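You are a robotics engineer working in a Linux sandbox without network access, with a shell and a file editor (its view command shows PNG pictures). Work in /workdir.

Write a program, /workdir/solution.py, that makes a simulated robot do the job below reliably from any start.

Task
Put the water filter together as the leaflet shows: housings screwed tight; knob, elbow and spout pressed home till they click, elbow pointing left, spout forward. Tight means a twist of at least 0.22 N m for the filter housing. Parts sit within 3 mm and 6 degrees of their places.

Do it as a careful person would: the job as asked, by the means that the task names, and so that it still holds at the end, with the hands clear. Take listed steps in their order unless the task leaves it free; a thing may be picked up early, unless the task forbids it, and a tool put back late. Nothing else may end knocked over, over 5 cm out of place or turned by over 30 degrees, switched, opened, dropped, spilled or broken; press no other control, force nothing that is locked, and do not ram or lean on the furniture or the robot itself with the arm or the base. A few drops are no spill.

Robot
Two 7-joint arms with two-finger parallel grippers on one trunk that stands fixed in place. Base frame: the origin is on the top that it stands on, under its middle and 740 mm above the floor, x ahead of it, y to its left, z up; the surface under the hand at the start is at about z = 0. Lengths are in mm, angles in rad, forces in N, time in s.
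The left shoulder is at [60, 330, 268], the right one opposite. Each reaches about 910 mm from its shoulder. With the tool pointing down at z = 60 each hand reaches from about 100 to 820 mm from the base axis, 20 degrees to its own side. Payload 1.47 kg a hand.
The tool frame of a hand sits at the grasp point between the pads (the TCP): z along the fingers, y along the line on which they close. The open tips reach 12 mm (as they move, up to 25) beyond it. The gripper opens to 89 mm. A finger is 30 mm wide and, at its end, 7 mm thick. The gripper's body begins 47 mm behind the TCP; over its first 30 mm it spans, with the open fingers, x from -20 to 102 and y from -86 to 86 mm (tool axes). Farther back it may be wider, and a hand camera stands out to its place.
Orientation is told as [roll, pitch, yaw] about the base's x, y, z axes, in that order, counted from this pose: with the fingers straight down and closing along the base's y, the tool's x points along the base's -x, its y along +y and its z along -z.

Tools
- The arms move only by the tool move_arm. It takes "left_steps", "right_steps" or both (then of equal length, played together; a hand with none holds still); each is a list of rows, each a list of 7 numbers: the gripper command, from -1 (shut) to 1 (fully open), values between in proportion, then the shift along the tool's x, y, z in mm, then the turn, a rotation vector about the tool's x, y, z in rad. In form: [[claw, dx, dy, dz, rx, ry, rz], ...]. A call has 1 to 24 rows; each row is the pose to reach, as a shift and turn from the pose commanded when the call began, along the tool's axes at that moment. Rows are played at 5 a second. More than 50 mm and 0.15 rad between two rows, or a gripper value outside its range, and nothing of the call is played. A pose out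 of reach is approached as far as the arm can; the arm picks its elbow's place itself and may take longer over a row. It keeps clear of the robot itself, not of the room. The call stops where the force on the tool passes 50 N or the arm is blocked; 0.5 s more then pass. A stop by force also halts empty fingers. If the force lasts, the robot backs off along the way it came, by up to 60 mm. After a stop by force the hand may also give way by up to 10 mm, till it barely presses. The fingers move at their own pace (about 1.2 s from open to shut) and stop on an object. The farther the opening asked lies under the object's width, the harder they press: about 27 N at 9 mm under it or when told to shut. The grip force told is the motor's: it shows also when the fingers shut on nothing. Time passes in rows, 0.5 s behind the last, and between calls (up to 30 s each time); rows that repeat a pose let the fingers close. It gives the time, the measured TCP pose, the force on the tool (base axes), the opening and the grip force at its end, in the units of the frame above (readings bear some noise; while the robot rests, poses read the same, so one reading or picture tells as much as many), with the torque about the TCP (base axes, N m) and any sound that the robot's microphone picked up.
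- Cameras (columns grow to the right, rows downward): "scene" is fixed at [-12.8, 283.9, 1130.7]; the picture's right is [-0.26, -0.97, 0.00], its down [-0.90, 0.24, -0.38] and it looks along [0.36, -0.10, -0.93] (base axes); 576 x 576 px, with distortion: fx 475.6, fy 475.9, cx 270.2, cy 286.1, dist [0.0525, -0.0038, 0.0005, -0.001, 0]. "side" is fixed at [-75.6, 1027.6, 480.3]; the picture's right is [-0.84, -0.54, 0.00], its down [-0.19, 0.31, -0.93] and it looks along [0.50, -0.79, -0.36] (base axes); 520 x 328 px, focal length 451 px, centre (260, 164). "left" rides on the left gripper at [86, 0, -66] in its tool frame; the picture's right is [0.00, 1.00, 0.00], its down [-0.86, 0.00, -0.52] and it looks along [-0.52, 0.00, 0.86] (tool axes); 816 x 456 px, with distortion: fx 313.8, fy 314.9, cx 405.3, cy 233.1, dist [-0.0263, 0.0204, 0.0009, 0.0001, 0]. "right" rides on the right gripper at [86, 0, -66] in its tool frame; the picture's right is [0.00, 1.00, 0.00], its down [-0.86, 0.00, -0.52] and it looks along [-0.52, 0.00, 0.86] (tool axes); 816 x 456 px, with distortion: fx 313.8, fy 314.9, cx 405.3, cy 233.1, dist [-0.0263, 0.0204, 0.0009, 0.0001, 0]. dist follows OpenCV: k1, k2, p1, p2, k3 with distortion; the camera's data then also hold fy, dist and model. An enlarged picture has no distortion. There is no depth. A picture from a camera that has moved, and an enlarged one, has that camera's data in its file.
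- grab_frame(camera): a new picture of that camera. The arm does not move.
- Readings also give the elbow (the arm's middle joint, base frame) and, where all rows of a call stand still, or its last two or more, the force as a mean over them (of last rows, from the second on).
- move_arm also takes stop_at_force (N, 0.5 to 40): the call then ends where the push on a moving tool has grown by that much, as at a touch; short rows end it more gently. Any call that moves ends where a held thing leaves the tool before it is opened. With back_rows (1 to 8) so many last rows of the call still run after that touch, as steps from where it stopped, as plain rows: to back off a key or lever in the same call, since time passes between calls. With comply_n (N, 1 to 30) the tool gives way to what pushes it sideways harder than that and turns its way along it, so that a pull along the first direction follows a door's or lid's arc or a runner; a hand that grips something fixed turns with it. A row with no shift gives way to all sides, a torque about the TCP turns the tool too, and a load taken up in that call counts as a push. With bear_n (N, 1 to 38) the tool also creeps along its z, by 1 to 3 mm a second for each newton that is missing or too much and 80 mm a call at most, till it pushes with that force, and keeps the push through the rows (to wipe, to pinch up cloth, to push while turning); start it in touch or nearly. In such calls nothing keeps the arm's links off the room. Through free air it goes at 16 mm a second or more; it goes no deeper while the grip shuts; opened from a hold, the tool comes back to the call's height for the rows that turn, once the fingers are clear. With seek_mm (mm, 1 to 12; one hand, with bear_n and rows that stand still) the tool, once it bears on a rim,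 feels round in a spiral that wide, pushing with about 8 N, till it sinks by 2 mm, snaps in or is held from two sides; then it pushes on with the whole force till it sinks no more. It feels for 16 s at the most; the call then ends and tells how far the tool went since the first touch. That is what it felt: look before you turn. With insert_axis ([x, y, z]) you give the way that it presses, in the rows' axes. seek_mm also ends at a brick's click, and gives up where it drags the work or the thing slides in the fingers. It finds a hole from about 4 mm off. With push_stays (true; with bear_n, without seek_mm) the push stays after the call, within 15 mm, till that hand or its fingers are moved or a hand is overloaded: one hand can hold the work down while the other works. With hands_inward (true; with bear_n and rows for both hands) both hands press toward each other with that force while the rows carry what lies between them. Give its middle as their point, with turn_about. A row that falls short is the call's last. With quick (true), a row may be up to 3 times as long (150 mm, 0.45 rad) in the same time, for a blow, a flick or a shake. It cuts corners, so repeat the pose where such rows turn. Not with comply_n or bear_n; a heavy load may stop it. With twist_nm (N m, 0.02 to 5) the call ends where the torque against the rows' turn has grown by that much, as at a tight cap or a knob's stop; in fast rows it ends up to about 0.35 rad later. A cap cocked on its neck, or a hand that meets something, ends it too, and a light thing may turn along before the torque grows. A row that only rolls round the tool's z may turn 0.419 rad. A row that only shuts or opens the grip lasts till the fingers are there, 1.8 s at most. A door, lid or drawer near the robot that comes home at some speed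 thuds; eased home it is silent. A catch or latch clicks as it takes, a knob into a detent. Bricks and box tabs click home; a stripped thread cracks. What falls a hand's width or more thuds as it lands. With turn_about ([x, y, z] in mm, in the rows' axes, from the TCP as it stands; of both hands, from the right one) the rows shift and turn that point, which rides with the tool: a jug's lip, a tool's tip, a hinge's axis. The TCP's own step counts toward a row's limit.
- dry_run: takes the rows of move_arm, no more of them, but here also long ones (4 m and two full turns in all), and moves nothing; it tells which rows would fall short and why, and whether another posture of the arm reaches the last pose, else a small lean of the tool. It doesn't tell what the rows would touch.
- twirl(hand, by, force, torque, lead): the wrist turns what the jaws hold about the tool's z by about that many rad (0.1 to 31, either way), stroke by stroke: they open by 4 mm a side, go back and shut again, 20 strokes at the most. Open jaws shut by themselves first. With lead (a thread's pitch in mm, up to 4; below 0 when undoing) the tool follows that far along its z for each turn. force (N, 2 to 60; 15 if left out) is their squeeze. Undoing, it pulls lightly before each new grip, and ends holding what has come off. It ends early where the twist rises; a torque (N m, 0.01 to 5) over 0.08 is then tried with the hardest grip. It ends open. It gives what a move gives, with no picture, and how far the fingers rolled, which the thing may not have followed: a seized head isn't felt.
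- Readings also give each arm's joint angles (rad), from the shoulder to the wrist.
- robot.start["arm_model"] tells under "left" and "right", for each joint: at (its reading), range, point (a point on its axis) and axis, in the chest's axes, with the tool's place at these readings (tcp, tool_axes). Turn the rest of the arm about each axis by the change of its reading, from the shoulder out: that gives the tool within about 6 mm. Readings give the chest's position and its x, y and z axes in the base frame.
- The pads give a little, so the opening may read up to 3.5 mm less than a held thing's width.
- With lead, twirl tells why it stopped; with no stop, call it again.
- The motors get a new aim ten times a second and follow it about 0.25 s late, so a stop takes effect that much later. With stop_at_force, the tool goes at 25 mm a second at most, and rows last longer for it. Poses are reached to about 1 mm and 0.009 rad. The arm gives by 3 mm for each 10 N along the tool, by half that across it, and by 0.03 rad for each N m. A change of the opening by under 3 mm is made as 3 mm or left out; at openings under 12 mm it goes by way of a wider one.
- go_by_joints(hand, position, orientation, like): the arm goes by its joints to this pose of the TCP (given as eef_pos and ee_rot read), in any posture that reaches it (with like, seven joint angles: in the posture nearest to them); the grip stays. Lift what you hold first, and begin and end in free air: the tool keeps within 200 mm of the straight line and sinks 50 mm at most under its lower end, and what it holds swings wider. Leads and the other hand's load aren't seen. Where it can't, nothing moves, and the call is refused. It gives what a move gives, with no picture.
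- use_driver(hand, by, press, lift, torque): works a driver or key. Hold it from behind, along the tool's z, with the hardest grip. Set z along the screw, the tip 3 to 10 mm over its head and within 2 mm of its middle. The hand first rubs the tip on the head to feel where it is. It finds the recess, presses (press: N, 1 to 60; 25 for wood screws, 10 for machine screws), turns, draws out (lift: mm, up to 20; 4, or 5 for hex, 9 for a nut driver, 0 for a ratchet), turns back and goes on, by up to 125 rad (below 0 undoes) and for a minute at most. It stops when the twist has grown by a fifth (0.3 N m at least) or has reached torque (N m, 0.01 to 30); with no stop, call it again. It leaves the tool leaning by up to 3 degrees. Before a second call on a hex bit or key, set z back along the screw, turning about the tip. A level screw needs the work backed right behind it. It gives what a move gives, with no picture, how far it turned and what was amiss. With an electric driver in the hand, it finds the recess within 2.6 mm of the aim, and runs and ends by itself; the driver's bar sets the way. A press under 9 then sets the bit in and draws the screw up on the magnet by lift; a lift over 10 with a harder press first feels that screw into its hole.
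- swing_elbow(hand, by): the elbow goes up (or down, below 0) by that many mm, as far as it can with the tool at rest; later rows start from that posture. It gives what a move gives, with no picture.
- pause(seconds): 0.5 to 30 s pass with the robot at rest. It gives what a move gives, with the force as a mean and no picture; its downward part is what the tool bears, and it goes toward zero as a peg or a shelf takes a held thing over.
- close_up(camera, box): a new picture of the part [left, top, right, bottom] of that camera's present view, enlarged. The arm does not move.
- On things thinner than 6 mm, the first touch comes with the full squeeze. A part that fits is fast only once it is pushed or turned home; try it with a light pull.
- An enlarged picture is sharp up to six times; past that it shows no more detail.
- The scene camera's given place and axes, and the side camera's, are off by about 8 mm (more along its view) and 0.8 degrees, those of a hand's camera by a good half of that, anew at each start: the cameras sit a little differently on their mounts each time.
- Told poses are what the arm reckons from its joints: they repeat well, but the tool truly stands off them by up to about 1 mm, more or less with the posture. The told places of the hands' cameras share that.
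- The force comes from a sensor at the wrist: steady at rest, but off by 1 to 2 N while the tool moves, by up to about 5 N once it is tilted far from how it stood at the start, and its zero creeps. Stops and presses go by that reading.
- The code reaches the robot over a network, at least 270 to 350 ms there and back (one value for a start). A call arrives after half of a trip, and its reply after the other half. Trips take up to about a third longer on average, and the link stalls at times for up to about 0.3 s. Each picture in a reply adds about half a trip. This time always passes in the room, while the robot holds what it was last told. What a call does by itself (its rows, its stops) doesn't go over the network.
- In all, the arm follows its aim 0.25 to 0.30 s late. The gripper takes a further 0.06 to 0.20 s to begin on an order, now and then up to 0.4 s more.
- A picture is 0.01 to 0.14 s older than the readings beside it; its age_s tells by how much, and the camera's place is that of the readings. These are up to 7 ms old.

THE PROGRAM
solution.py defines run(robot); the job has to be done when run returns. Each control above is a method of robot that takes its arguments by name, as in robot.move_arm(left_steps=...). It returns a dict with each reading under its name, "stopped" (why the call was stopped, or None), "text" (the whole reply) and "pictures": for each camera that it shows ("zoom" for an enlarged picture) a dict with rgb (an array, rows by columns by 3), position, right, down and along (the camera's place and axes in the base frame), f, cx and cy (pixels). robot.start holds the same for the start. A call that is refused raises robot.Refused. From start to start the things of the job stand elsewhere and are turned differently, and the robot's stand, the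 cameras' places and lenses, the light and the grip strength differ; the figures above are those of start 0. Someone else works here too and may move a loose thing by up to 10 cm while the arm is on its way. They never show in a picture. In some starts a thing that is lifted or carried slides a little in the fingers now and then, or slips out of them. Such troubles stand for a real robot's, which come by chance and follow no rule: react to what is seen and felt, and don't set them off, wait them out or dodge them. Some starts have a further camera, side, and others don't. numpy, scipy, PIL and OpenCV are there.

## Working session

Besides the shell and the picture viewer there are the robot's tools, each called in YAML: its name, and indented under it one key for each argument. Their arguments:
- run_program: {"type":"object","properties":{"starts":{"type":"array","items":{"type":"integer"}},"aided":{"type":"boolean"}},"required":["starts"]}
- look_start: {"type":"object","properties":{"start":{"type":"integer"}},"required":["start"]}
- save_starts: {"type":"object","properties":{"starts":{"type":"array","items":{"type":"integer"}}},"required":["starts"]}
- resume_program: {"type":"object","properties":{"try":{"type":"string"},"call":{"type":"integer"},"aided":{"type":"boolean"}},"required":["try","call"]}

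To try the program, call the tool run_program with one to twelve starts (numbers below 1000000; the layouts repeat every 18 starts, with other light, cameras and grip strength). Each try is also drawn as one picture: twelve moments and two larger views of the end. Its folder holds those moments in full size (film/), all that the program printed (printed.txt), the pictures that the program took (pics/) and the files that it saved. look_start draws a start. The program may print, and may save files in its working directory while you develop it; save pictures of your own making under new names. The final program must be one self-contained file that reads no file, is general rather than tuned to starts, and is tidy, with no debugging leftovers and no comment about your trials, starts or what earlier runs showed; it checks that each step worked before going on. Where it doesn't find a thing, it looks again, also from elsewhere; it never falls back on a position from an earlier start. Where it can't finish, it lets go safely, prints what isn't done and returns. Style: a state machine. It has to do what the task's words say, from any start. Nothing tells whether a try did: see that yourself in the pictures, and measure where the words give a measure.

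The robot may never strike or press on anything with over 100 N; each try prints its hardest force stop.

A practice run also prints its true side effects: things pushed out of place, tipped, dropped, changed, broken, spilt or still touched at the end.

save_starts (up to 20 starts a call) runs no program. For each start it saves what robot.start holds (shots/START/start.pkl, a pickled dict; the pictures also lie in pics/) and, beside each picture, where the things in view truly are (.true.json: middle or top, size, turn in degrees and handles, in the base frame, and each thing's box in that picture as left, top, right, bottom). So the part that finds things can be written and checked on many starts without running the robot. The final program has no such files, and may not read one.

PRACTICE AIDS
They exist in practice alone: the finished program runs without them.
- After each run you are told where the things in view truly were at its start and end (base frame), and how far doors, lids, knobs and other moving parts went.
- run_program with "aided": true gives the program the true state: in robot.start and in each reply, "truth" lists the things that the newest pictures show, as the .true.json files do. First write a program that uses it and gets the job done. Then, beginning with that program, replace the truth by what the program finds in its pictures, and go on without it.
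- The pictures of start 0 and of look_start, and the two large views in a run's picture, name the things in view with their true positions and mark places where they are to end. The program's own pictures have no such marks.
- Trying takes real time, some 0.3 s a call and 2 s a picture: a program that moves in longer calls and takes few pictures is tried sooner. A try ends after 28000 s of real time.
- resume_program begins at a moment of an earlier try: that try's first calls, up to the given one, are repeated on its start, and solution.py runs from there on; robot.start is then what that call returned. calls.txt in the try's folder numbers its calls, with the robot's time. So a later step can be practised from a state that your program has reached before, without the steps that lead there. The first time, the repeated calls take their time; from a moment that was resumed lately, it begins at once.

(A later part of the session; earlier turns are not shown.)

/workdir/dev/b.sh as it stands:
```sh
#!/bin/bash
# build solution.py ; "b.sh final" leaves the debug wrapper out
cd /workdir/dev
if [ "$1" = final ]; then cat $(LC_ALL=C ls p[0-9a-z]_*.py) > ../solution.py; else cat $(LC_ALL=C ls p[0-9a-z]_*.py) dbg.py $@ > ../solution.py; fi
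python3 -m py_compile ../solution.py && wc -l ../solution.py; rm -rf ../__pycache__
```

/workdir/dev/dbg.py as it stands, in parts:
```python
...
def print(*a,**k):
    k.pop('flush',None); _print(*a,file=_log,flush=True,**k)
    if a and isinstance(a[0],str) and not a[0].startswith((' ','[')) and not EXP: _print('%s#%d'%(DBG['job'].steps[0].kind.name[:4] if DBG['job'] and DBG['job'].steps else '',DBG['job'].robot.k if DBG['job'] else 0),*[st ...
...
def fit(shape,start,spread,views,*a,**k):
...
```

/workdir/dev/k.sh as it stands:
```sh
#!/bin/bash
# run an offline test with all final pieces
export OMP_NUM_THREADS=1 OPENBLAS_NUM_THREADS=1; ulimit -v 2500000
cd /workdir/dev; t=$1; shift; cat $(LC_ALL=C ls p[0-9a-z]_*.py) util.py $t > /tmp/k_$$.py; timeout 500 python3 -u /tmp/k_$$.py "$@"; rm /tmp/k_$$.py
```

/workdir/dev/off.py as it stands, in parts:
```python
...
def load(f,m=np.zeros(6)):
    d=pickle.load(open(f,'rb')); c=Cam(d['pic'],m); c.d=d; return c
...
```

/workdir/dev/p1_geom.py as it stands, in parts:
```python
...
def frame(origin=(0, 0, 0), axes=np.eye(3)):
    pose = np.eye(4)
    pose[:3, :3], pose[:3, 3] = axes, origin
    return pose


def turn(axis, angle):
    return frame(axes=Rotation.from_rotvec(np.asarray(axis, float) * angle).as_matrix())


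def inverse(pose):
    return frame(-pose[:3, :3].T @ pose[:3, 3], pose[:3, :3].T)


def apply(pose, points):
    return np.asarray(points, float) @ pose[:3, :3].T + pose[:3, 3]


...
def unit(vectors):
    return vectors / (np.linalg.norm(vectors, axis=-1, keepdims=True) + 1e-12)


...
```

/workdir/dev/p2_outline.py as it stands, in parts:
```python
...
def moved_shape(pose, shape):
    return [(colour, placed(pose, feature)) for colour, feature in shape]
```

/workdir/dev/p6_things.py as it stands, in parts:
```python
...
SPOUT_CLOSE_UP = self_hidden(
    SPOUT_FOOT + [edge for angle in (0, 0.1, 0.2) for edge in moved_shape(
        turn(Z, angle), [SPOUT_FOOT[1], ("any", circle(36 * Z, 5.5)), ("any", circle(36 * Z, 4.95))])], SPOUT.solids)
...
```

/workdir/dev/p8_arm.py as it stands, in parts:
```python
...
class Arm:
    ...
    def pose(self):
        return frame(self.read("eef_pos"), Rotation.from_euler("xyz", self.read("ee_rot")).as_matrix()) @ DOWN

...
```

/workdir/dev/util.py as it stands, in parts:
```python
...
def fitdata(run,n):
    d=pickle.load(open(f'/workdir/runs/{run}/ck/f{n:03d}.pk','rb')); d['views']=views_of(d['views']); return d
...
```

```bash
cd /workdir/dev; cat p8_arm.py; cat t26.py t17.py; cat ed.py
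```

```text
# --------------------------------------------------------------------------------------
# The arms
# --------------------------------------------------------------------------------------


class Setback(Exception):
    """A step did not go as it should."""


class NoWay(Setback):
    """An arm cannot get to a pose."""


class Linkage:
    """An arm's kinematics, for many postures at once."""

    def __init__(self, model, chest):
        self.home = np.array(model["at"])
        self.low, self.high = np.array(model["range"]).T
        self.points = apply(chest, model["point"])
        self.axes = unit(np.array(model["axis"]) @ chest[:3, :3].T)
        self.tool = chest @ frame(model["tcp"], Rotation.from_matrix(np.transpose(model["tool_axes"])).as_matrix())
        self.shoulder = self.points[0]

    def forward(self, angles):
        """The tool's poses, and each joint's place and axis."""
        angles = np.atleast_2d(angles)
        chain, points, axes = np.tile(np.eye(4), (len(angles), 1, 1)), [], []
        for point, axis, change in zip(self.points, self.axes, (angles - self.home).T):
            points.append(chain[:, :3, :3] @ point + chain[:, :3, 3])
            axes.append(chain[:, :3, :3] @ axis)
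            joint = np.tile(np.eye(4), (len(angles), 1, 1))
            joint[:, :3, :3] = Rotation.from_rotvec(change[:, None] * axis).as_matrix()
            joint[:, :3, 3] = point - joint[:, :3, :3] @ point
            chain = chain @ joint
        return chain @ self.tool, np.stack(points, 1), np.stack(axes, 1)

    def solve(self, poses):
        """Elbow-up postures for the poses, and how far each is from a limit (below 0: out of reach).

        The elbow swings aside only as far as it takes to keep the last joint off its stops.
        """
        poses = np.reshape(poses, (-1, 4, 4))
        wrist = poses[:, :3, 3] - 240 * poses[:, :3, 2] - self.shoulder
        angles = np.tile([0.0, 0.0, 0.0, 1.8, 0.0, 1.3, 0.0], (len(poses), 1))
        angles[:, 0] = np.arctan2(wrist[:, 1], wrist[:, 0]) * self.axes[0, 2]
        misses, slopes = self.misses(angles, poses)
        angles[:, 6] = np.sum(misses[:, 3:] * slopes[:, 6, 3:], 1)
        angles, leeway = self.settle(angles, poses, fixed=2)
        most = self.high[6] - 0.2
        if (cramped := np.abs(angles[:, 6]) > most).any():
            angles[:, 6] = np.clip(angles[:, 6], -most, most)
            angles[cramped], leeway[cramped] = self.settle(angles[cramped], poses[cramped], fixed=6)
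        return angles, leeway

    def misses(self, angles, poses):
        """The shift and turn that each posture lacks, and how each joint moves the tool."""
        tool, points, axes = self.forward(angles)
        twist = Rotation.from_matrix(poses[:, :3, :3] @ tool[:, :3, :3].transpose(0, 2, 1)).as_rotvec()
        return (np.c_[(poses[:, :3, 3] - tool[:, :3, 3]) / 300, twist],
                np.concatenate([np.cross(axes, tool[:, None, :3, 3] - points) / 300, axes], 2))

    def settle(self, angles, poses, fixed):
        """Damped least squares, with one joint held."""
        for _ in range(30):
            misses, slopes = self.misses(angles, poses)
            slopes[:, fixed] = 0
            step = np.linalg.solve(slopes @ slopes.transpose(0, 2, 1) + 1e-3 * np.eye(7),
                                   slopes @ misses[..., None])[..., 0]
            angles = angles + step / np.maximum(np.abs(step).max(1, keepdims=True) / 0.4, 1)
            angles[:, 3] = np.clip(angles[:, 3], 0.05, 3.14)
        angles = (angles + np.pi) % (2 * np.pi) - np.pi
        leeway = np.minimum(angles - self.low, self.high - angles).min(1)
        return angles, np.where(np.linalg.norm(misses, axis=1) < 3e-3, leeway, -1.0)

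    def bones(self, angles):
        """The tool's poses, and the shoulder, elbow, wrist and flange of each posture."""
        tool, points, _ = self.forward(angles)
        return tool, points[:, [0, 3, 5, 6]]


class Arm:
    LINK_RADIUS = 62.0
    BERTH = 60.0        # that the other arm has to give it
    LEVERS = np.array([550, 550, 350, 450, 250, 300, 110])     # mm of travel for a rad of each joint

    def __init__(self, robot, name, readings, sounds, fixtures):
        self.robot, self.name, self.readings, self.sounds = robot, name, readings, sounds
        chest = frame(readings["chest position"], np.transpose(readings["chest axes"]))
        self.linkage = Linkage(readings["arm_model"][name], chest)
        self.side = np.sign(self.linkage.shoulder[1])
        self.mount = CAMERA_MOUNT
        self.claw = 1.0
        self.aim = self.pose        # the pose that the motors were last told
        self.lens = readings["pictures"][name]
        over_shoulder = frame(self.linkage.shoulder * (1, 1, 0) + 400 * Z)
        asides = [over_shoulder @ turn(Z, angle * self.side) @ frame(380 * X) @ turn(Z, np.pi) @ DOWN
                  for angle in (1.45, 1.15, 1.8, 0.85)]
        postures = self.linkage.solve(asides)[0]
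        roomiest = np.argmax(self.gaps(postures, Solids(fixtures), hand_skin(FULL_OPENING)))
        self.parking, self.parked = asides[roomiest], postures[roomiest]

    def read(self, name):
        return np.array(self.readings[f"{self.name}_{name}"], float)

    @property
    def pose(self):
        return frame(self.read("eef_pos"), Rotation.from_euler("xyz", self.read("ee_rot")).as_matrix()) @ DOWN

    @property
    def opening(self):
        return float(self.read("opening"))

    def solids(self, angles=None):
        """The room that the robot keeps free round the arm."""
        tool, bones = self.linkage.bones(self.read("joint angles") if angles is None else angles)
        links = [rod(self.LINK_RADIUS, start, end) for start, end in zip(bones[0], bones[0, 1:])]
        hand = moved(tool[0], HAND_BODY + finger_solids(self.opening))
        return [replace(solid, half=solid.half + self.BERTH)
                for solid in [post(self.LINK_RADIUS, 0, 270, *self.linkage.shoulder[:2]), *links, *hand]]

    def gaps(self, angles, obstacles, points):
        """The room left round the arm, and round the points that ride on its tool, in each posture."""
        found = []
        for tool, (_, elbow, wrist, flange) in zip(*self.linkage.bones(angles)):
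            balls = np.r_[np.linspace(elbow, wrist, 7), [flange]]
            radii = self.LINK_RADIUS + np.array([10, 3, 0, 0, 0, 0, 0, -15])
            found.append(min(obstacles.gap(apply(tool, points)), obstacles.gap(balls, radii)))
        return np.array(found)

    def call(self, control, aim=None, **arguments):
        """Run one of the robot's controls; tell why it was stopped, if it was."""
        reply = getattr(self.robot, control)(**arguments)
        self.readings.update(reply)
        self.aim = self.pose if aim is None or reply["stopped"] else aim
        self.sounds += re.findall(r"snap|click|pop", " ".join(re.findall(r"heard: (.*)", reply["text"])))
        return reply["stopped"]

    def play(self, steps, **manner):
        rows = [[self.claw, *map(float, step)] for step in steps]
        aim = None if "seek_mm" in manner else self.aim @ frame(rows[-1][1:4]) @ turn(rows[-1][4:], 1)
        stopped = self.call("move_arm", aim, **{f"{self.name}_steps": rows}, **manner)
        if "bear_n" in manner:
            self.aim = raised(self.aim, self.pose[2, 3] - self.aim[2, 3])
        return stopped

    def go(self, goal, step=25.0, **manner):
        """Move the tool straight to the goal."""
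        while True:
            change = inverse(self.aim) @ goal
            whole = np.r_[change[:3, 3], rotvec(change)]
            count = 1 + int(max(np.linalg.norm(whole[:3]) / step, np.linalg.norm(whole[3:]) / 0.12))
            stopped = self.play([whole * k / count for k in range(1, min(count, 24) + 1)], **manner)
            if stopped or count <= 24:
                return stopped

    def routes(self, start, goal, obstacles, points):
        """Rows of postures that lead from one posture to another clear of the obstacles; the roomy and short first."""
        def stops_over(angles):
            tool = self.linkage.forward(angles)[0][0]
            inward = unit((self.linkage.shoulder - tool[:3, 3]) * (1, 1, 0))
            stops, leeway = self.linkage.solve([frame(up * Z + back * inward) @ tool for up, back in
                                                ((70, 0), (70, 90), (140, -70), (200, 0), (200, 130), (260, 260))])
            return [stop for stop in stops[leeway > 0.05] if self.gaps(stop, obstacles, points)[0] > 20]

        @functools.lru_cache(None)
        def margin(one, other):
            """The room left along a leg, but for the stretches where it leaves or nears a tight place."""
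            path = np.linspace(one, other, 3 + int(np.linalg.norm(np.subtract(other, one) * self.LEVERS) / 20))
            gaps = self.gaps(path, obstacles, points)
            ramp = 2.5 * np.arange(len(path)) - 3
            return np.min(gaps[gaps < np.minimum(gaps[0] + ramp, gaps[-1] + ramp[::-1])], initial=np.inf)

        ways = [[tuple(angles) for angles in (start, first, second, goal) if angles is not None]
                for first in [None, self.parked, *stops_over(start)] for second in [None, *stops_over(goal)]]
        ways.sort(key=lambda way: np.linalg.norm(np.diff(way, axis=0) * self.LEVERS, axis=1).sum() + 50 * len(way))
        for least, way in itertools.product((20, 10), ways):
            if all(margin(one, other) >= least for one, other in zip(way, way[1:])):
                yield [stop for one, other in zip(way, way[1:])
                       for stop in np.linspace(one, other, 2 + int(abs(other[0] - one[0]) / 1.2))[1:]]

    def travel(self, goal, obstacles, points):
        """Go by the joints to a pose of the tool; rise a little whenever there is no way from where it is."""
        angles, leeway = self.linkage.solve(goal)
        if leeway[0] < 0:
            raise NoWay(f"the {self.name} arm does not reach there")
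        for attempt in range(4):
            routes = self.routes(self.read("joint angles"), angles[0], obstacles, points)
            stops = next(itertools.islice(routes, attempt // 2, None), None)
            if stops and self.follow(stops, goal):
                return
            if stopped := self.go(raised(self.aim, 40)):
                raise Setback(stopped)
        raise NoWay(f"the {self.name} arm has no clear way")

    def follow(self, stops, goal):
        """Go through the postures; tell whether the robot took them all."""
        for stop, pose in zip(stops, [*self.linkage.forward(stops)[0][:-1], goal]):
            orientation = Rotation.from_matrix((pose @ DOWN)[:3, :3]).as_euler("xyz")
            try:
                stopped = self.call("go_by_joints", pose, hand=self.name, position=pose[:3, 3].tolist(),
                                    orientation=orientation.tolist(), like=stop.tolist())
            except self.robot.Refused:
                return False
            if stopped:
                raise Setback(stopped)
        return True

    def ease(self, free):
        """Give way to what pushes the tool, till the force reads as it did in free air."""
        for _ in range(2):
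            push = self.read("wrist_force") - free
            if np.linalg.norm(push) > 3:
                self.go(frame(push * (0.15, 0.15, 0.42)) @ self.aim)

    def set_opening(self, opening):
        self.claw = float(np.clip(2 * opening / FULL_OPENING - 1, -1, 1))
        self.play([np.zeros(6)])

    def look(self, around=None):
        """A picture at rest: the whole view, or the part of it round some points, enlarged."""
        self.call("pause", seconds=0.5)
        pose, fingers = self.pose @ self.mount, [Solids(moved(self.pose, finger_solids(self.opening)))]
        if around is None:
            return View(self.robot.grab_frame(camera=self.name)["pictures"][self.name], pose, fingers)
        whole = View(self.lens, pose)
        pixels = whole.project(np.array(around))
        low, high = pixels.min(0), pixels.max(0)
        size = whole.size * np.clip(np.max((high - low + 16) / whole.size), 1 / 6, 1)
        corner = np.clip((low + high - size) / 2, 0, whole.size - size)
        box = [int(value) for value in (*corner, *(corner + size))]
        return View(self.robot.close_up(camera=self.name, box=box)["pictures"]["zoom"], pose, fingers)

for run in sys.argv[1:]:
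    f=sorted(glob.glob(f'/workdir/runs/{run}/ck/*_CHOOSE.pkl'),key=lambda f:int(os.path.basename(f).split('_')[0]))[0]
    J=ck(run,os.path.basename(f)); J.park=lambda a:None; t0=time.time(); print('==',run,end=' ')
    for t in J.room.all(HOUSING):
        if t.pose[2,2]<-.9: t.pose=t.pose@frame(105*Z)@turn(Y,np.pi)
    while J.steps:
        try: J.on_choose()
        except Setback as e: print('\n   !!',e,[t.middle.round() for t in J.room.all(J.step.kind)]); J.next_step(); continue
        m,_=J.rate_pick(J.arm,J.grip,J.part,J.room.solids(without=[J.part])); d='%s %s c%.0f %.0f/'%(J.part.kind.name[:4],J.arm.name[0],J.grip.cost,m+J.grip.cost)
        for ch in J.destinations(J.part,J.arm):
            r=J.best_destination(J.arm,J.grip,J.part,ch)
            if r[0]>-np.inf: break
        print(d+'%.0f'%(r[0]+J.grip.cost),end='; ')
        if r[3] is not J.step:
            J.part.pose=r[2].pose@r[1]; print('REST',J.part.pose[:3,3].round(),J.part.pose[2,2].round(),end='; '); J.setbacks+=1
            if J.setbacks<3: continue
        elif J.part.kind is HOUSING and not J.grip.is_straight: J.part.pose=raised(J.seat,7); continue
        J.room.things.remove(J.part); J.next_step()
    print('%.0fs'%(time.time()-t0))
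import resource
def newroom():
    return Room([post(70,0,330,60,y) for y in (330,-330)]+[post(60,z-60,z+60,x,y) for x,y,z in ((-13,284,1130),)])
for s in map(int,sys.argv[1:]):
    V=survey(s) if s in RUNS else None
    if not V: continue
    R=newroom(); t=time.process_time(); R.survey(V,[g.kind for g in STEPS],STEPS[0])
    T=truth(s); out=[]
    for th in R.things:
        c=[(np.linalg.norm(th.middle-q['centre'])) for q in T if q['name'].endswith(th.kind.name)]
        out.append('%s%s:%s'%(th.kind.name[:4],'' if th.is_sure else '?','%.0f'%min(c) if c else '-')+('(%.2f)'%th.kind.tinted_share(th.pose,[v.behind(R.covers(without=[th])) for v in V]) if th.kind.tint else ''))
    print(s,len(V),'t%.0f'%(time.process_time()-t),'rss',resource.getrusage(0).ru_maxrss//1000,' '.join(out))
def sub(f,a,b,n=1):
    s=open(f).read(); assert a in s,(f,a); open(f,'w').write(s.replace(a,b,n))
def method(f,name,new,cls_indent='    '):
    import re
    s=open(f).read()
    m=re.search(r'^%sdef %s\(.*?(?=^\n*%s(def |@|# ----)|^\n*(def |class |@|# ----|[A-Z])|\Z)'%(cls_indent,name,cls_indent),s,re.S|re.M); assert m,(f,name)
    open(f,'w').write(s[:m.start()]+(new.strip('\n')+'\n' if new.strip() else '')+(s[m.end():] if new.strip() else s[m.end():].lstrip('\n')))
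```

```bash
cd /workdir/dev; mkdir -p bak3; cp p*.py dbg.py bak3/; ./b.sh
cat > t46.py <<'E'
L=pickle.load(open('/tmp/sights.pkl','rb')); ims=[]
for run,a,b in L:
    B=fitdata(run,b); v=B['views'][0]; P=B['pose']; out=[]; t=B['tool']
    closing=unit(t[:3,1]*(1,1,0)); level=unit(np.cross(t[:3,1],Z)); axes=np.c_[level,t[:3,1],np.cross(level,t[:3,1])]
    ax0=np.c_[np.cross(closing,Z),closing,Z]
    ref=fit(SPOUT_CLOSE_UP,P,(14,3,0,0,0,0),[v],ax0,grain=.25,is_thin=True)
    h=apply(inverse(P),t[:3,3])[2]
    pinch=frame((0,0,105 if h<110 else 120))
    for ang,dy in ((0,0),(.06,1),(-.06,-1)):
        S=P@pinch; S=frame(S[:3,3]+dy*closing)@turn(closing,ang)@frame(axes=S[:3,:3])
        r=fit(moved_shape(inverse(pinch),SPOUT_CLOSE_UP),S,(0,2.5,0,0,.2,0),[v],axes,grain=.25,is_thin=True)
        Q=r.pose@inverse(pinch)
        out.append('%s %.2f a%.1f'%(((apply(Q,(0,0,18))-apply(ref.pose,(0,0,18)))@ax0)[:2].round(1),r.merit,np.degrees(np.arccos(Q[2,2]))))
        if not ang: R=Q
    print(run[9:],b,'h%.0f'%h,'ref',((ref.pose-P)[:3,3]@ax0)[:2].round(1),'%.2f'%ref.merit,'|',*out)
E
./k.sh t46.py
```

```text
2346 ../solution.py
103 14 h129 ref [-0.2 -0.2] 0.71 | [0. 0.] 0.71 a2.4 [0.1 0.1] 0.71 a2.3 [0. 0.] 0.68 a2.4
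103 51 h131 ref [0.1 0.1] 0.82 | [-0.1 -0. ] 0.80 a1.7 [-0.1 -0. ] 0.80 a1.7 [-0.1 -0. ] 0.81 a1.7
37 13 h136 ref [0.4 0.1] 0.65 | [-0.  0.] 0.66 a1.7 [-0.  0.] 0.67 a1.7 [-0. -0.] 0.67 a1.7
37 24 h136 ref [-0.1  0. ] 0.69 | [0. 0.] 0.69 a2.2 [0. 0.] 0.69 a2.2 [ 0. -0.] 0.69 a2.2
37 31 h136 ref [-0.1  0. ] 0.78 | [ 0. -0.] 0.79 a2.3 [0. 0.] 0.79 a2.3 [-0. -0.] 0.78 a2.3
40 13 h130 ref [-0.1  0.2] 0.73 | [ 0. -0.] 0.73 a1.9 [0. 0.] 0.72 a1.9 [ 0. -0.] 0.73 a1.9
40 20 h131 ref [-0.2 -0. ] 0.74 | [0.1 0. ] 0.71 a2.5 [0.1 0. ] 0.71 a2.5 [0.1 0. ] 0.70 a2.5
40 27 h130 ref [-0.1  0. ] 0.68 | [ 0. -0.] 0.69 a2.8 [0. 0.] 0.68 a2.8 [ 0. -0.] 0.69 a2.8
40 34 h131 ref [-0.3  0. ] 0.68 | [ 0.1 -0. ] 0.67 a1.9 [ 0.1 -0. ] 0.67 a1.9 [ 0.1 -0. ] 0.66 a1.9
180 111 h116 ref [ 0. -0.] 0.65 | [-0.  0.] 0.64 a0.5 [-0.  0.] 0.65 a0.5 [-0.  0.] 0.64 a0.5
181 118 h120 ref [1.5 0. ] 0.64 | [-0.4 -0. ] 0.57 a0.8 [-0.4 -0. ] 0.57 a0.8 [ 0.4 -0. ] 0.59 a1.2
184 130 h116 ref [-2.7 -0.2] 0.66 | [-0.8  0.1] 0.74 a2.6 [-0.8  0.1] 0.74 a2.6 [-0.8  0. ] 0.72 a2.6
184 133 h116 ref [-0.3 -0.1] 0.67 | [0.1 0. ] 0.73 a2.7 [0.1 0. ] 0.71 a2.7 [0. 0.] 0.73 a2.7
185 121 h119 ref [-0.2 -0. ] 0.70 | [0. 0.] 0.68 a1.3 [0. 0.] 0.68 a1.3 [ 0. -0.] 0.68 a1.3
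188 120 h117 ref [-2.8 -0.2] 0.56 | [-0.8 -0.1] 0.58 a1.2 [-0.4  0. ] 0.52 a1.0 [-0.8 -0.1] 0.57 a1.2
188 123 h117 ref [0.1 0. ] 0.62 | [-0.  0.] 0.61 a2.7 [-0.  0.] 0.61 a2.7 [-0. -0.] 0.62 a2.7
192 120 h116 ref [ 0.5 -0.1] 0.70 | [-0.5  0.2] 0.74 a0.5 [ 0.1 -0. ] 0.73 a0.5 [-0.5  0.2] 0.73 a0.5
194 126 h118 ref [ 0.1 -0. ] 0.78 | [-0. -0.] 0.77 a0.6 [-0. -0.] 0.77 a0.5 [-0. -0.] 0.77 a0.6
197 114 h115 ref [0.3 0.2] 0.72 | [ 0. -0.] 0.71 a0.6 [0. 0.] 0.70 a0.6 [-0. -0.] 0.70 a0.6
190 23 h115 ref [-5.4 -0.4] 0.65 | [-1.1 -0.1] 0.78 a3.3 [-1.1 -0.1] 0.78 a3.3 [-1.1 -0.1] 0.78 a3.3
190 26 h115 ref [-5.8  0.1] 0.52 | [-0.8  0. ] 0.76 a3.8 [-0.8  0. ] 0.76 a3.8 [-0.8 -0. ] 0.76 a3.8
190 29 h115 ref [-5.7  0.6] 0.62 | [-1.4  0.1] 0.78 a3.5 [-1.4  0.1] 0.79 a3.5 [-1.5  0.2] 0.76 a3.5
190 34 h115 ref [-7.1 -0.4] 0.68 | [-1.4 -0.1] 0.77 a4.0 [-1.4 -0.1] 0.78 a4.0 [-1.4 -0.1] 0.77 a4.0
190 37 h115 ref [-5.  -0.3] 0.70 | [-0.9 -0.1] 0.81 a4.4 [-0.9 -0.1] 0.81 a4.4 [-0.9 -0.1] 0.81 a4.4
190 40 h115 ref [-4.8 -0.2] 0.57 | [-1.3  0. ] 0.61 a3.5 [-1.9  0.1] 0.60 a3.9 [-1.9 -0. ] 0.66 a3.9
```

```bash
cd /workdir/dev; ./k.sh t17.py 0 1 2 3 4 5 6 7 8
```

```text
0 8 t31 rss 240 wall:- leaf:13 base:2 tray:2 tray:4 seal:3 seal:2 seal:2 hous?:1 hous:0 hous:1 sedi:2 mine:2 knob?:4(0.97) carb:1 spou:1(0.99) hold:- hold:- elbo:1(0.97)
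1 8 t36 rss 240 wall:- leaf:13 base:2 tray:684 tray:3 seal:1 seal:2 seal:2 hous?:4 hous:1 hous:1 sedi:2 mine:1 knob?:1(1.00) carb:1 spou:2(0.94) hold:- hold:- elbo?:2(1.00)
2 8 t32 rss 243 wall:- leaf:- base:1 tray:4 tray:1 seal:1 seal:1 seal:2 hous?:3 hous:1 hous:1 sedi:1 mine:1 knob?:1(1.00) carb:2 spou:2(0.93) hold:- hold:- elbo:1(1.00)
3 8 t31 rss 243 wall:- leaf:13 base:2 tray:5 tray:3 seal:3 seal:2 seal:3 hous:2 hous?:3 hous:1 sedi:1 mine:2 knob?:3(1.00) carb:3 spou:1(0.99) hold:- hold:- elbo:1(1.00)
5 8 t50 rss 246 wall:- leaf:12 base:1 tray:2 tray:617 seal:1 seal:1 seal:2 hous?:3 hous:3 hous:3 sedi:1 mine:1 knob?:4(1.00) carb:2 spou:2(1.00) hold:- hold:- elbo?:2(1.00)
6 8 t31 rss 246 wall:- leaf:12 base:1 tray:2 tray:4 seal:2 seal:1 seal:2 hous?:2 hous:3 hous:2 sedi:1 mine:2 knob?:4(1.00) carb:2 spou:4(1.00) hold:- hold:- elbo:2(1.00)
7 8 t30 rss 246 wall:- leaf:12 base:1 tray:2 tray:4 seal:2 seal:2 seal:3 hous:1 hous?:2 hous:1 sedi:1 mine:1 knob?:2(1.00) carb:1 spou:3(0.98) hold:- hold:- elbo:1(0.96)
8 8 t32 rss 246 wall:- leaf:12 base:2 tray:5 tray:2 seal:3 seal:3 seal:3 hous:1 hous:2 hous:1 sedi:2 mine:3 knob?:1(1.00) carb:3 spou:2(0.99) hold:- hold:- elbo:1(1.00)
```

```bash
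cd /workdir/dev; cat t32.py; echo ----; cat t33.py; ls ../runs/ | tr '\n' ' ' | cut -c1-2500; ls ../runs/032_start190/ck | grep -v '^f' | sort -n | tail -20 | tr '\n' ' '
```

```text
def diag(run,n):
    job=ck(run,'%s_CHOOSE'%n); kind=job.step.kind
    for part in job.room.all(kind):
        others=job.room.solids(without=[part])
        print(run,n,kind.name,part.middle.round(),'z-axis',part.pose[:3,2],'low %.1f'%(part.skin[:,2].min()-job.room.floor_height(part.middle)),'gap %.0f'%Solids(job.room.covers(without=[part])).gap(part.skin))
        job.failures.clear()
        picks=[(*job.rate_pick(arm,g,part,others),arm,g) for arm in job.arms for g in GRIPS[kind]]
        picks=sorted([p for p in picks if p[0]>-np.inf],key=lambda p:-p[0])
        print('  picks',[(p[2].name[0],GRIPS[kind].index(p[3]),round(p[0])) for p in picks])
        for m,pose,arm,g in picks[:3]:
            print('   ',arm.name,GRIPS[kind].index(g),[(len(ch),round(max(-99,job.best_destination(arm,g,part,ch)[0]))) for ch in job.destinations(part,arm)])
for a in sys.argv[1:]: diag('027_start'+a.split(':')[0],a.split(':')[1])
----
def why(job,part):
    kind=part.kind; owner=[('fix',s) for s in job.room.fixtures]+[(t.kind.name,s) for t in job.room.things if t is not part for s in t.solids]
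    def worst(pts):
        return min(((round(Solids([s]).gap(pts),1),n) for n,s in owner))
    print(kind.name,part.middle.round(),[(t.kind.name,t.middle.round().tolist()) for t in job.room.things if t is not part and np.linalg.norm(t.middle-part.middle)<130])
    for i,g in enumerate(GRIPS[kind]):
        best=None
        for P in spins(kind,part.pose):
            T=P@g.tool
            if T[2,2]>-.05 or abs(T[2,1]-g.tool[2,1])>.35: continue
            f=worst(apply(T,np.r_[finger_skin(g.width+SPARE),finger_skin(g.width)])); h=worst(apply(T,hand_skin(g.width+SPARE)))
            L=[a.linkage.solve([T,backed(T,g.way_out(kind)),raised(T,110)])[1].min() for a in job.arms]
            sc=min(h[0]/10,max(L))
            if best is None or sc>best[0]: best=(sc,i,'down %.2f'%-T[2,2],f,h,np.round(L,2))
        if best: print('  ',*best[1:])
for a in sys.argv[1:]:
    job=ck('027_start'+a.split(':')[0],a.split(':')[1]+'_CHOOSE')
    for part in job.room.all(job.step.kind): why(job,part)
002_start0 003_start0 004_start9 005_start9 006_start9 007_start9 008_start9 009_start9 010_start9 011_start9 012_start9 013_start9 014_start9 015_start0 015_start1 015_start6 016_start10 016_start11 016_start13 016_start15 016_start16 016_start17 016_start2 016_start3 016_start5 016_start7 016_start8 016_start9 017_start5 017_start8 017_start9 018_start5 018_start8 019_start8 020_start8 021_start8 022_start8 023_start0 023_start5 024_start19 024_start20 024_start21 024_start22 024_start24 024_start25 024_start28 024_start29 024_start30 024_start31 024_start32 024_start33 025_start30 026_start30 027_start103 027_start108 027_start134 027_start159 027_start178 027_start37 027_start40 027_start56 027_start61 027_start77 027_start83 027_start99 028_start37 029_start180 029_start181 029_start184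 029_start185 029_start186 029_start188 029_start189 029_start190 029_start192 029_start194 029_start196 029_start197 030_start180 031_start190 032_start190 
1137_CHOOSE.pkl 1137_RECOVER.pkl 1138_SURVEY.pkl 1178_INSPECT.pkl 1178_MAKE_ROOM.pkl 1187_CHOOSE.pkl 1187_RECOVER.pkl 1188_SURVEY.pkl 1228_INSPECT.pkl 1228_MAKE_ROOM.pkl 1237_CHOOSE.pkl 1237_RECOVER.pkl 1238_SURVEY.pkl 1278_INSPECT.pkl 1278_MAKE_ROOM.pkl 1287_CHOOSE.pkl 1287_RECOVER.pkl 1288_SURVEY.pkl 1328_INSPECT.pkl 1328_MAKE_ROOM.pkl 
```

```bash
cd /workdir/dev; sed -i "s/'027_start'+a.split/('032_start' if a[:3]=='190' else '027_start')+a.split/" t32.py t33.py; ./k.sh t32.py 108:346 159:294 40:203 61:487 190:1137; ./k.sh t33.py 108:346 159:294 40:203 61:487 190:1137 | cut -c1-170
```

```text
027_start108 346 elbow [ 320. -229.   15.] z-axis [ 0.18 -0.98 -0.03] low 2.8 gap 1
  picks []
027_start159 294 housing [ 510. -366.   60.] z-axis [-0.97 -0.24  0.01] low -1.2 gap -21
  picks []
027_start159 294 housing [ 528. -407.   28.] z-axis [-0.97 -0.25  0.  ] low -0.1 gap -2
  picks []
027_start159 294 housing [ 715. -594.   28.] z-axis [0.16 0.99 0.  ] low 0.7 gap -17
  picks []
027_start40 203 knob [ 213. -432.   14.] z-axis [-0.01 -0.    1.  ] low 1.1 gap 14
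  picks []
027_start61 487 elbow [ 356. -108.    9.] z-axis [-0.48  0.87  0.12] low 0.3 gap 40
  picks []
032_start190 1137 spout [ 279. -566.   11.] z-axis [ 0.41  0.91 -0.04] low -1.8 gap 1
  picks []
elbow [ 320. -229.   15.] [('tray', [353.0, -243.0, 5.0]), ('holder', [351.0, -280.0, 12.0]), ('housing', [265.0, -288.0, 35.0]), ('housing', [352.0, -186.0, 57.0])]
   11 down 0.68 (-20.0, 'housing') (-20.0, 'housing') [-1.    0.25]
   12 down 0.68 (-20.0, 'housing') (-20.0, 'housing') [-1.    0.43]
   15 down 1.00 (-16.5, 'housing') (-16.5, 'housing') [0.2 0.2]
   16 down 1.00 (-16.5, 'housing') (-16.5, 'housing') [1.28 0.2 ]
housing [ 510. -366.   60.] [('base', [517.0, -304.0, 32.0]), ('housing', [528.0, -407.0, 28.0])]
   1 down 0.30 (-13.3, 'housing') (-172.1, 'fix') [-1.    0.19]
   2 down 0.30 (-13.3, 'housing') (-13.3, 'housing') [-1.    0.16]
   3 down 0.57 (-13.5, 'housing') (-37.6, 'base') [-1.    0.27]
   4 down 0.55 (-12.1, 'base') (-12.1, 'base') [-1.   0.2]
   5 down 0.70 (-9.6, 'base') (-6.5, 'base') [-1.    0.08]
   6 down 0.70 (-9.6, 'base') (-6.5, 'base') [-1.    0.08]
   7 down 0.82 (-3.9, 'housing') (-1.2, 'housing') [-1.   0.2]
   8 down 0.82 (-3.9, 'housing') (-1.2, 'housing') [-1.    0.22]
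   9 down 0.90 (-2.1, 'housing') (0.8, 'housing') [-1.   0.2]
   10 down 0.90 (-2.1, 'housing') (0.8, 'housing') [-1.    0.38]
   11 down 0.99 (-6.1, 'base') (-4.7, 'housing') [-1.    0.32]
   12 down 0.99 (-6.1, 'base') (-4.7, 'housing') [-1.    0.64]
   13 down 1.00 (-10.1, 'base') (-6.4, 'housing') [-1.    0.24]
   14 down 1.00 (-10.1, 'base') (-6.4, 'housing') [-1.    0.86]
   15 down 0.91 (-39.5, 'base') (-16.6, 'base') [-1.   0.2]
   16 down 0.91 (-39.5, 'base') (-16.6, 'base') [-1.    1.42]
   17 down 0.65 (-19.2, 'housing') (-31.2, 'wall') [-1. -1.]
   18 down 0.65 (-19.2, 'housing') (-31.2, 'wall') [-1. -1.]
housing [ 528. -407.   28.] [('base', [517.0, -304.0, 32.0]), ('housing', [510.0, -366.0, 60.0])]
   1 down 0.29 (-127.4, 'base') (-396.6, 'fix') [-1.    0.31]
   2 down 0.29 (-57.4, 'base') (-57.4, 'base') [-1.    0.25]
   3 down 0.57 (-95.3, 'base') (-156.2, 'fix') [-1.    0.39]
   4 down 0.55 (-59.8, 'base') (-59.8, 'base') [-1.    0.46]
   5 down 0.69 (-59.6, 'base') (-59.6, 'base') [-1.    0.53]
   6 down 0.69 (-59.6, 'base') (-59.6, 'base') [-1.    0.53]
   7 down 0.81 (-57.8, 'base') (-57.8, 'base') [-1.    0.61]
   8 down 0.81 (-57.8, 'base') (-57.8, 'base') [-1.    0.61]
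   9 down 0.90 (-54.6, 'base') (-54.6, 'base') [-1.    0.72]
   10 down 0.90 (-54.6, 'base') (-54.6, 'base') [-1.    0.72]
   11 down 0.96 (-39.8, 'base') (-39.8, 'base') [-1.   0.7]
   12 down 0.96 (-39.8, 'base') (-39.8, 'base') [-1.    0.87]
   13 down 1.00 (-35.4, 'base') (-35.4, 'base') [-1.    0.33]
   14 down 1.00 (-35.4, 'base') (-35.4, 'base') [-1.    0.93]
   15 down 0.88 (-34.1, 'base') (-34.1, 'base') [-1.   0.4]
   16 down 0.88 (-34.1, 'base') (-34.1, 'base') [-1.    1.28]
   17 down 0.65 (-42.6, 'base') (-48.5, 'wall') [-1. -1.]
   18 down 0.65 (-42.6, 'base') (-48.5, 'wall') [-1. -1.]
housing [ 715. -594.   28.] []
   1 down 0.30 (-78.4, 'wall') (-394.1, 'fix') [-1. -1.]
   2 down 0.29 (-71.4, 'wall') (-71.4, 'wall') [-1.    0.57]
   3 down 0.56 (-76.7, 'wall') (-152.7, 'fix') [-1.    0.84]
   4 down 0.55 (-62.4, 'wall') (-62.4, 'wall') [-1.    0.59]
   5 down 0.69 (-59.0, 'wall') (-59.0, 'wall') [-1.   1.1]
   6 down 0.69 (-59.0, 'wall') (-59.0, 'wall') [-1.    0.68]
   7 down 0.81 (-55.7, 'wall') (-55.7, 'wall') [-1.    1.17]
   8 down 0.81 (-55.7, 'wall') (-55.7, 'wall') [-1.    0.84]
   9 down 0.90 (-52.4, 'wall') (-52.4, 'wall') [-1.    1.21]
   10 down 0.90 (-52.4, 'wall') (-52.4, 'wall') [-1.   1.1]
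   11 down 0.96 (-50.8, 'wall') (-50.8, 'wall') [-1.    1.23]
   12 down 0.96 (-50.8, 'wall') (-50.8, 'wall') [-1.    1.23]
   13 down 0.97 (-44.4, 'wall') (-44.4, 'wall') [-1.    1.17]
   14 down 0.97 (-44.4, 'wall') (-44.4, 'wall') [-1.    1.19]
   15 down 0.88 (-36.1, 'wall') (-36.1, 'wall') [-1.    0.74]
   16 down 0.88 (-36.1, 'wall') (-36.1, 'wall') [-1.  1.]
   17 down 0.65 (-37.1, 'wall') (-37.1, 'wall') [-1. -1.]
   18 down 0.65 (-37.1, 'wall') (-37.1, 'wall') [-1. -1.]
knob [ 213. -432.   14.] [('housing', [231.0, -377.0, 36.0]), ('holder', [342.0, -424.0, 12.0]), ('elbow', [340.0, -430.0, 25.0])]
   0 down 1.00 (-7.5, 'housing') (-7.5, 'housing') [-1. -1.]
   1 down 1.00 (-8.2, 'housing') (-8.2, 'housing') [-1. -1.]
   2 down 1.00 (-7.0, 'housing') (-7.0, 'housing') [-1. -1.]
   3 down 0.96 (-0.4, 'housing') (-0.4, 'housing') [-1.    0.03]
   4 down 0.95 (-1.7, 'tray') (-1.7, 'tray') [-1.    0.06]
   5 down 0.96 (-3.2, 'housing') (-3.2, 'housing') [-1.    0.07]
   6 down 0.96 (-3.2, 'housing') (-3.2, 'housing') [-1.    0.07]
   7 down 0.87 (-1.1, 'tray') (-1.1, 'tray') [-1.    0.02]
   8 down 0.87 (-1.1, 'tray') (-1.1, 'tray') [-1.    0.02]
   9 down 0.87 (0.5, 'housing') (0.5, 'housing') [-1.   0.1]
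   10 down 0.87 (0.5, 'housing') (0.5, 'housing') [-1.   0.1]
   11 down 0.70 (-15.3, 'tray') (-11.7, 'tray') [-1.    0.07]
   12 down 0.70 (-15.3, 'tray') (-11.7, 'tray') [-1.    0.07]
   13 down 0.70 (-0.2, 'tray') (-0.2, 'tray') [-1.    0.06]
   14 down 0.70 (-0.2, 'tray') (-0.2, 'tray') [-1.    0.06]
elbow [ 356. -108.    9.] []
   11 down 0.78 (-4.1, 'fix') (-1.9, 'base') [0.66 0.61]
   12 down 0.78 (-4.1, 'fix') (-1.9, 'base') [0.66 0.9 ]
   15 down 0.98 (-9.2, 'fix') (-3.9, 'fix') [1.26 0.67]
   16 down 0.98 (-9.2, 'fix') (-3.9, 'fix') [0.2  0.67]
spout [ 279. -566.   11.] [('tray', [250.0, -583.0, 7.0]), ('holder', [246.0, -621.0, 12.0]), ('holder', [346.0, -634.0, 13.0])]
   9 down 0.68 (-4.4, 'tray') (-2.3, 'holder') [-1.    0.31]
   12 down 1.00 (-7.4, 'holder') (-7.4, 'holder') [-1.    0.36]
   13 down 1.00 (-7.4, 'holder') (-7.4, 'holder') [-1.    0.36]
```

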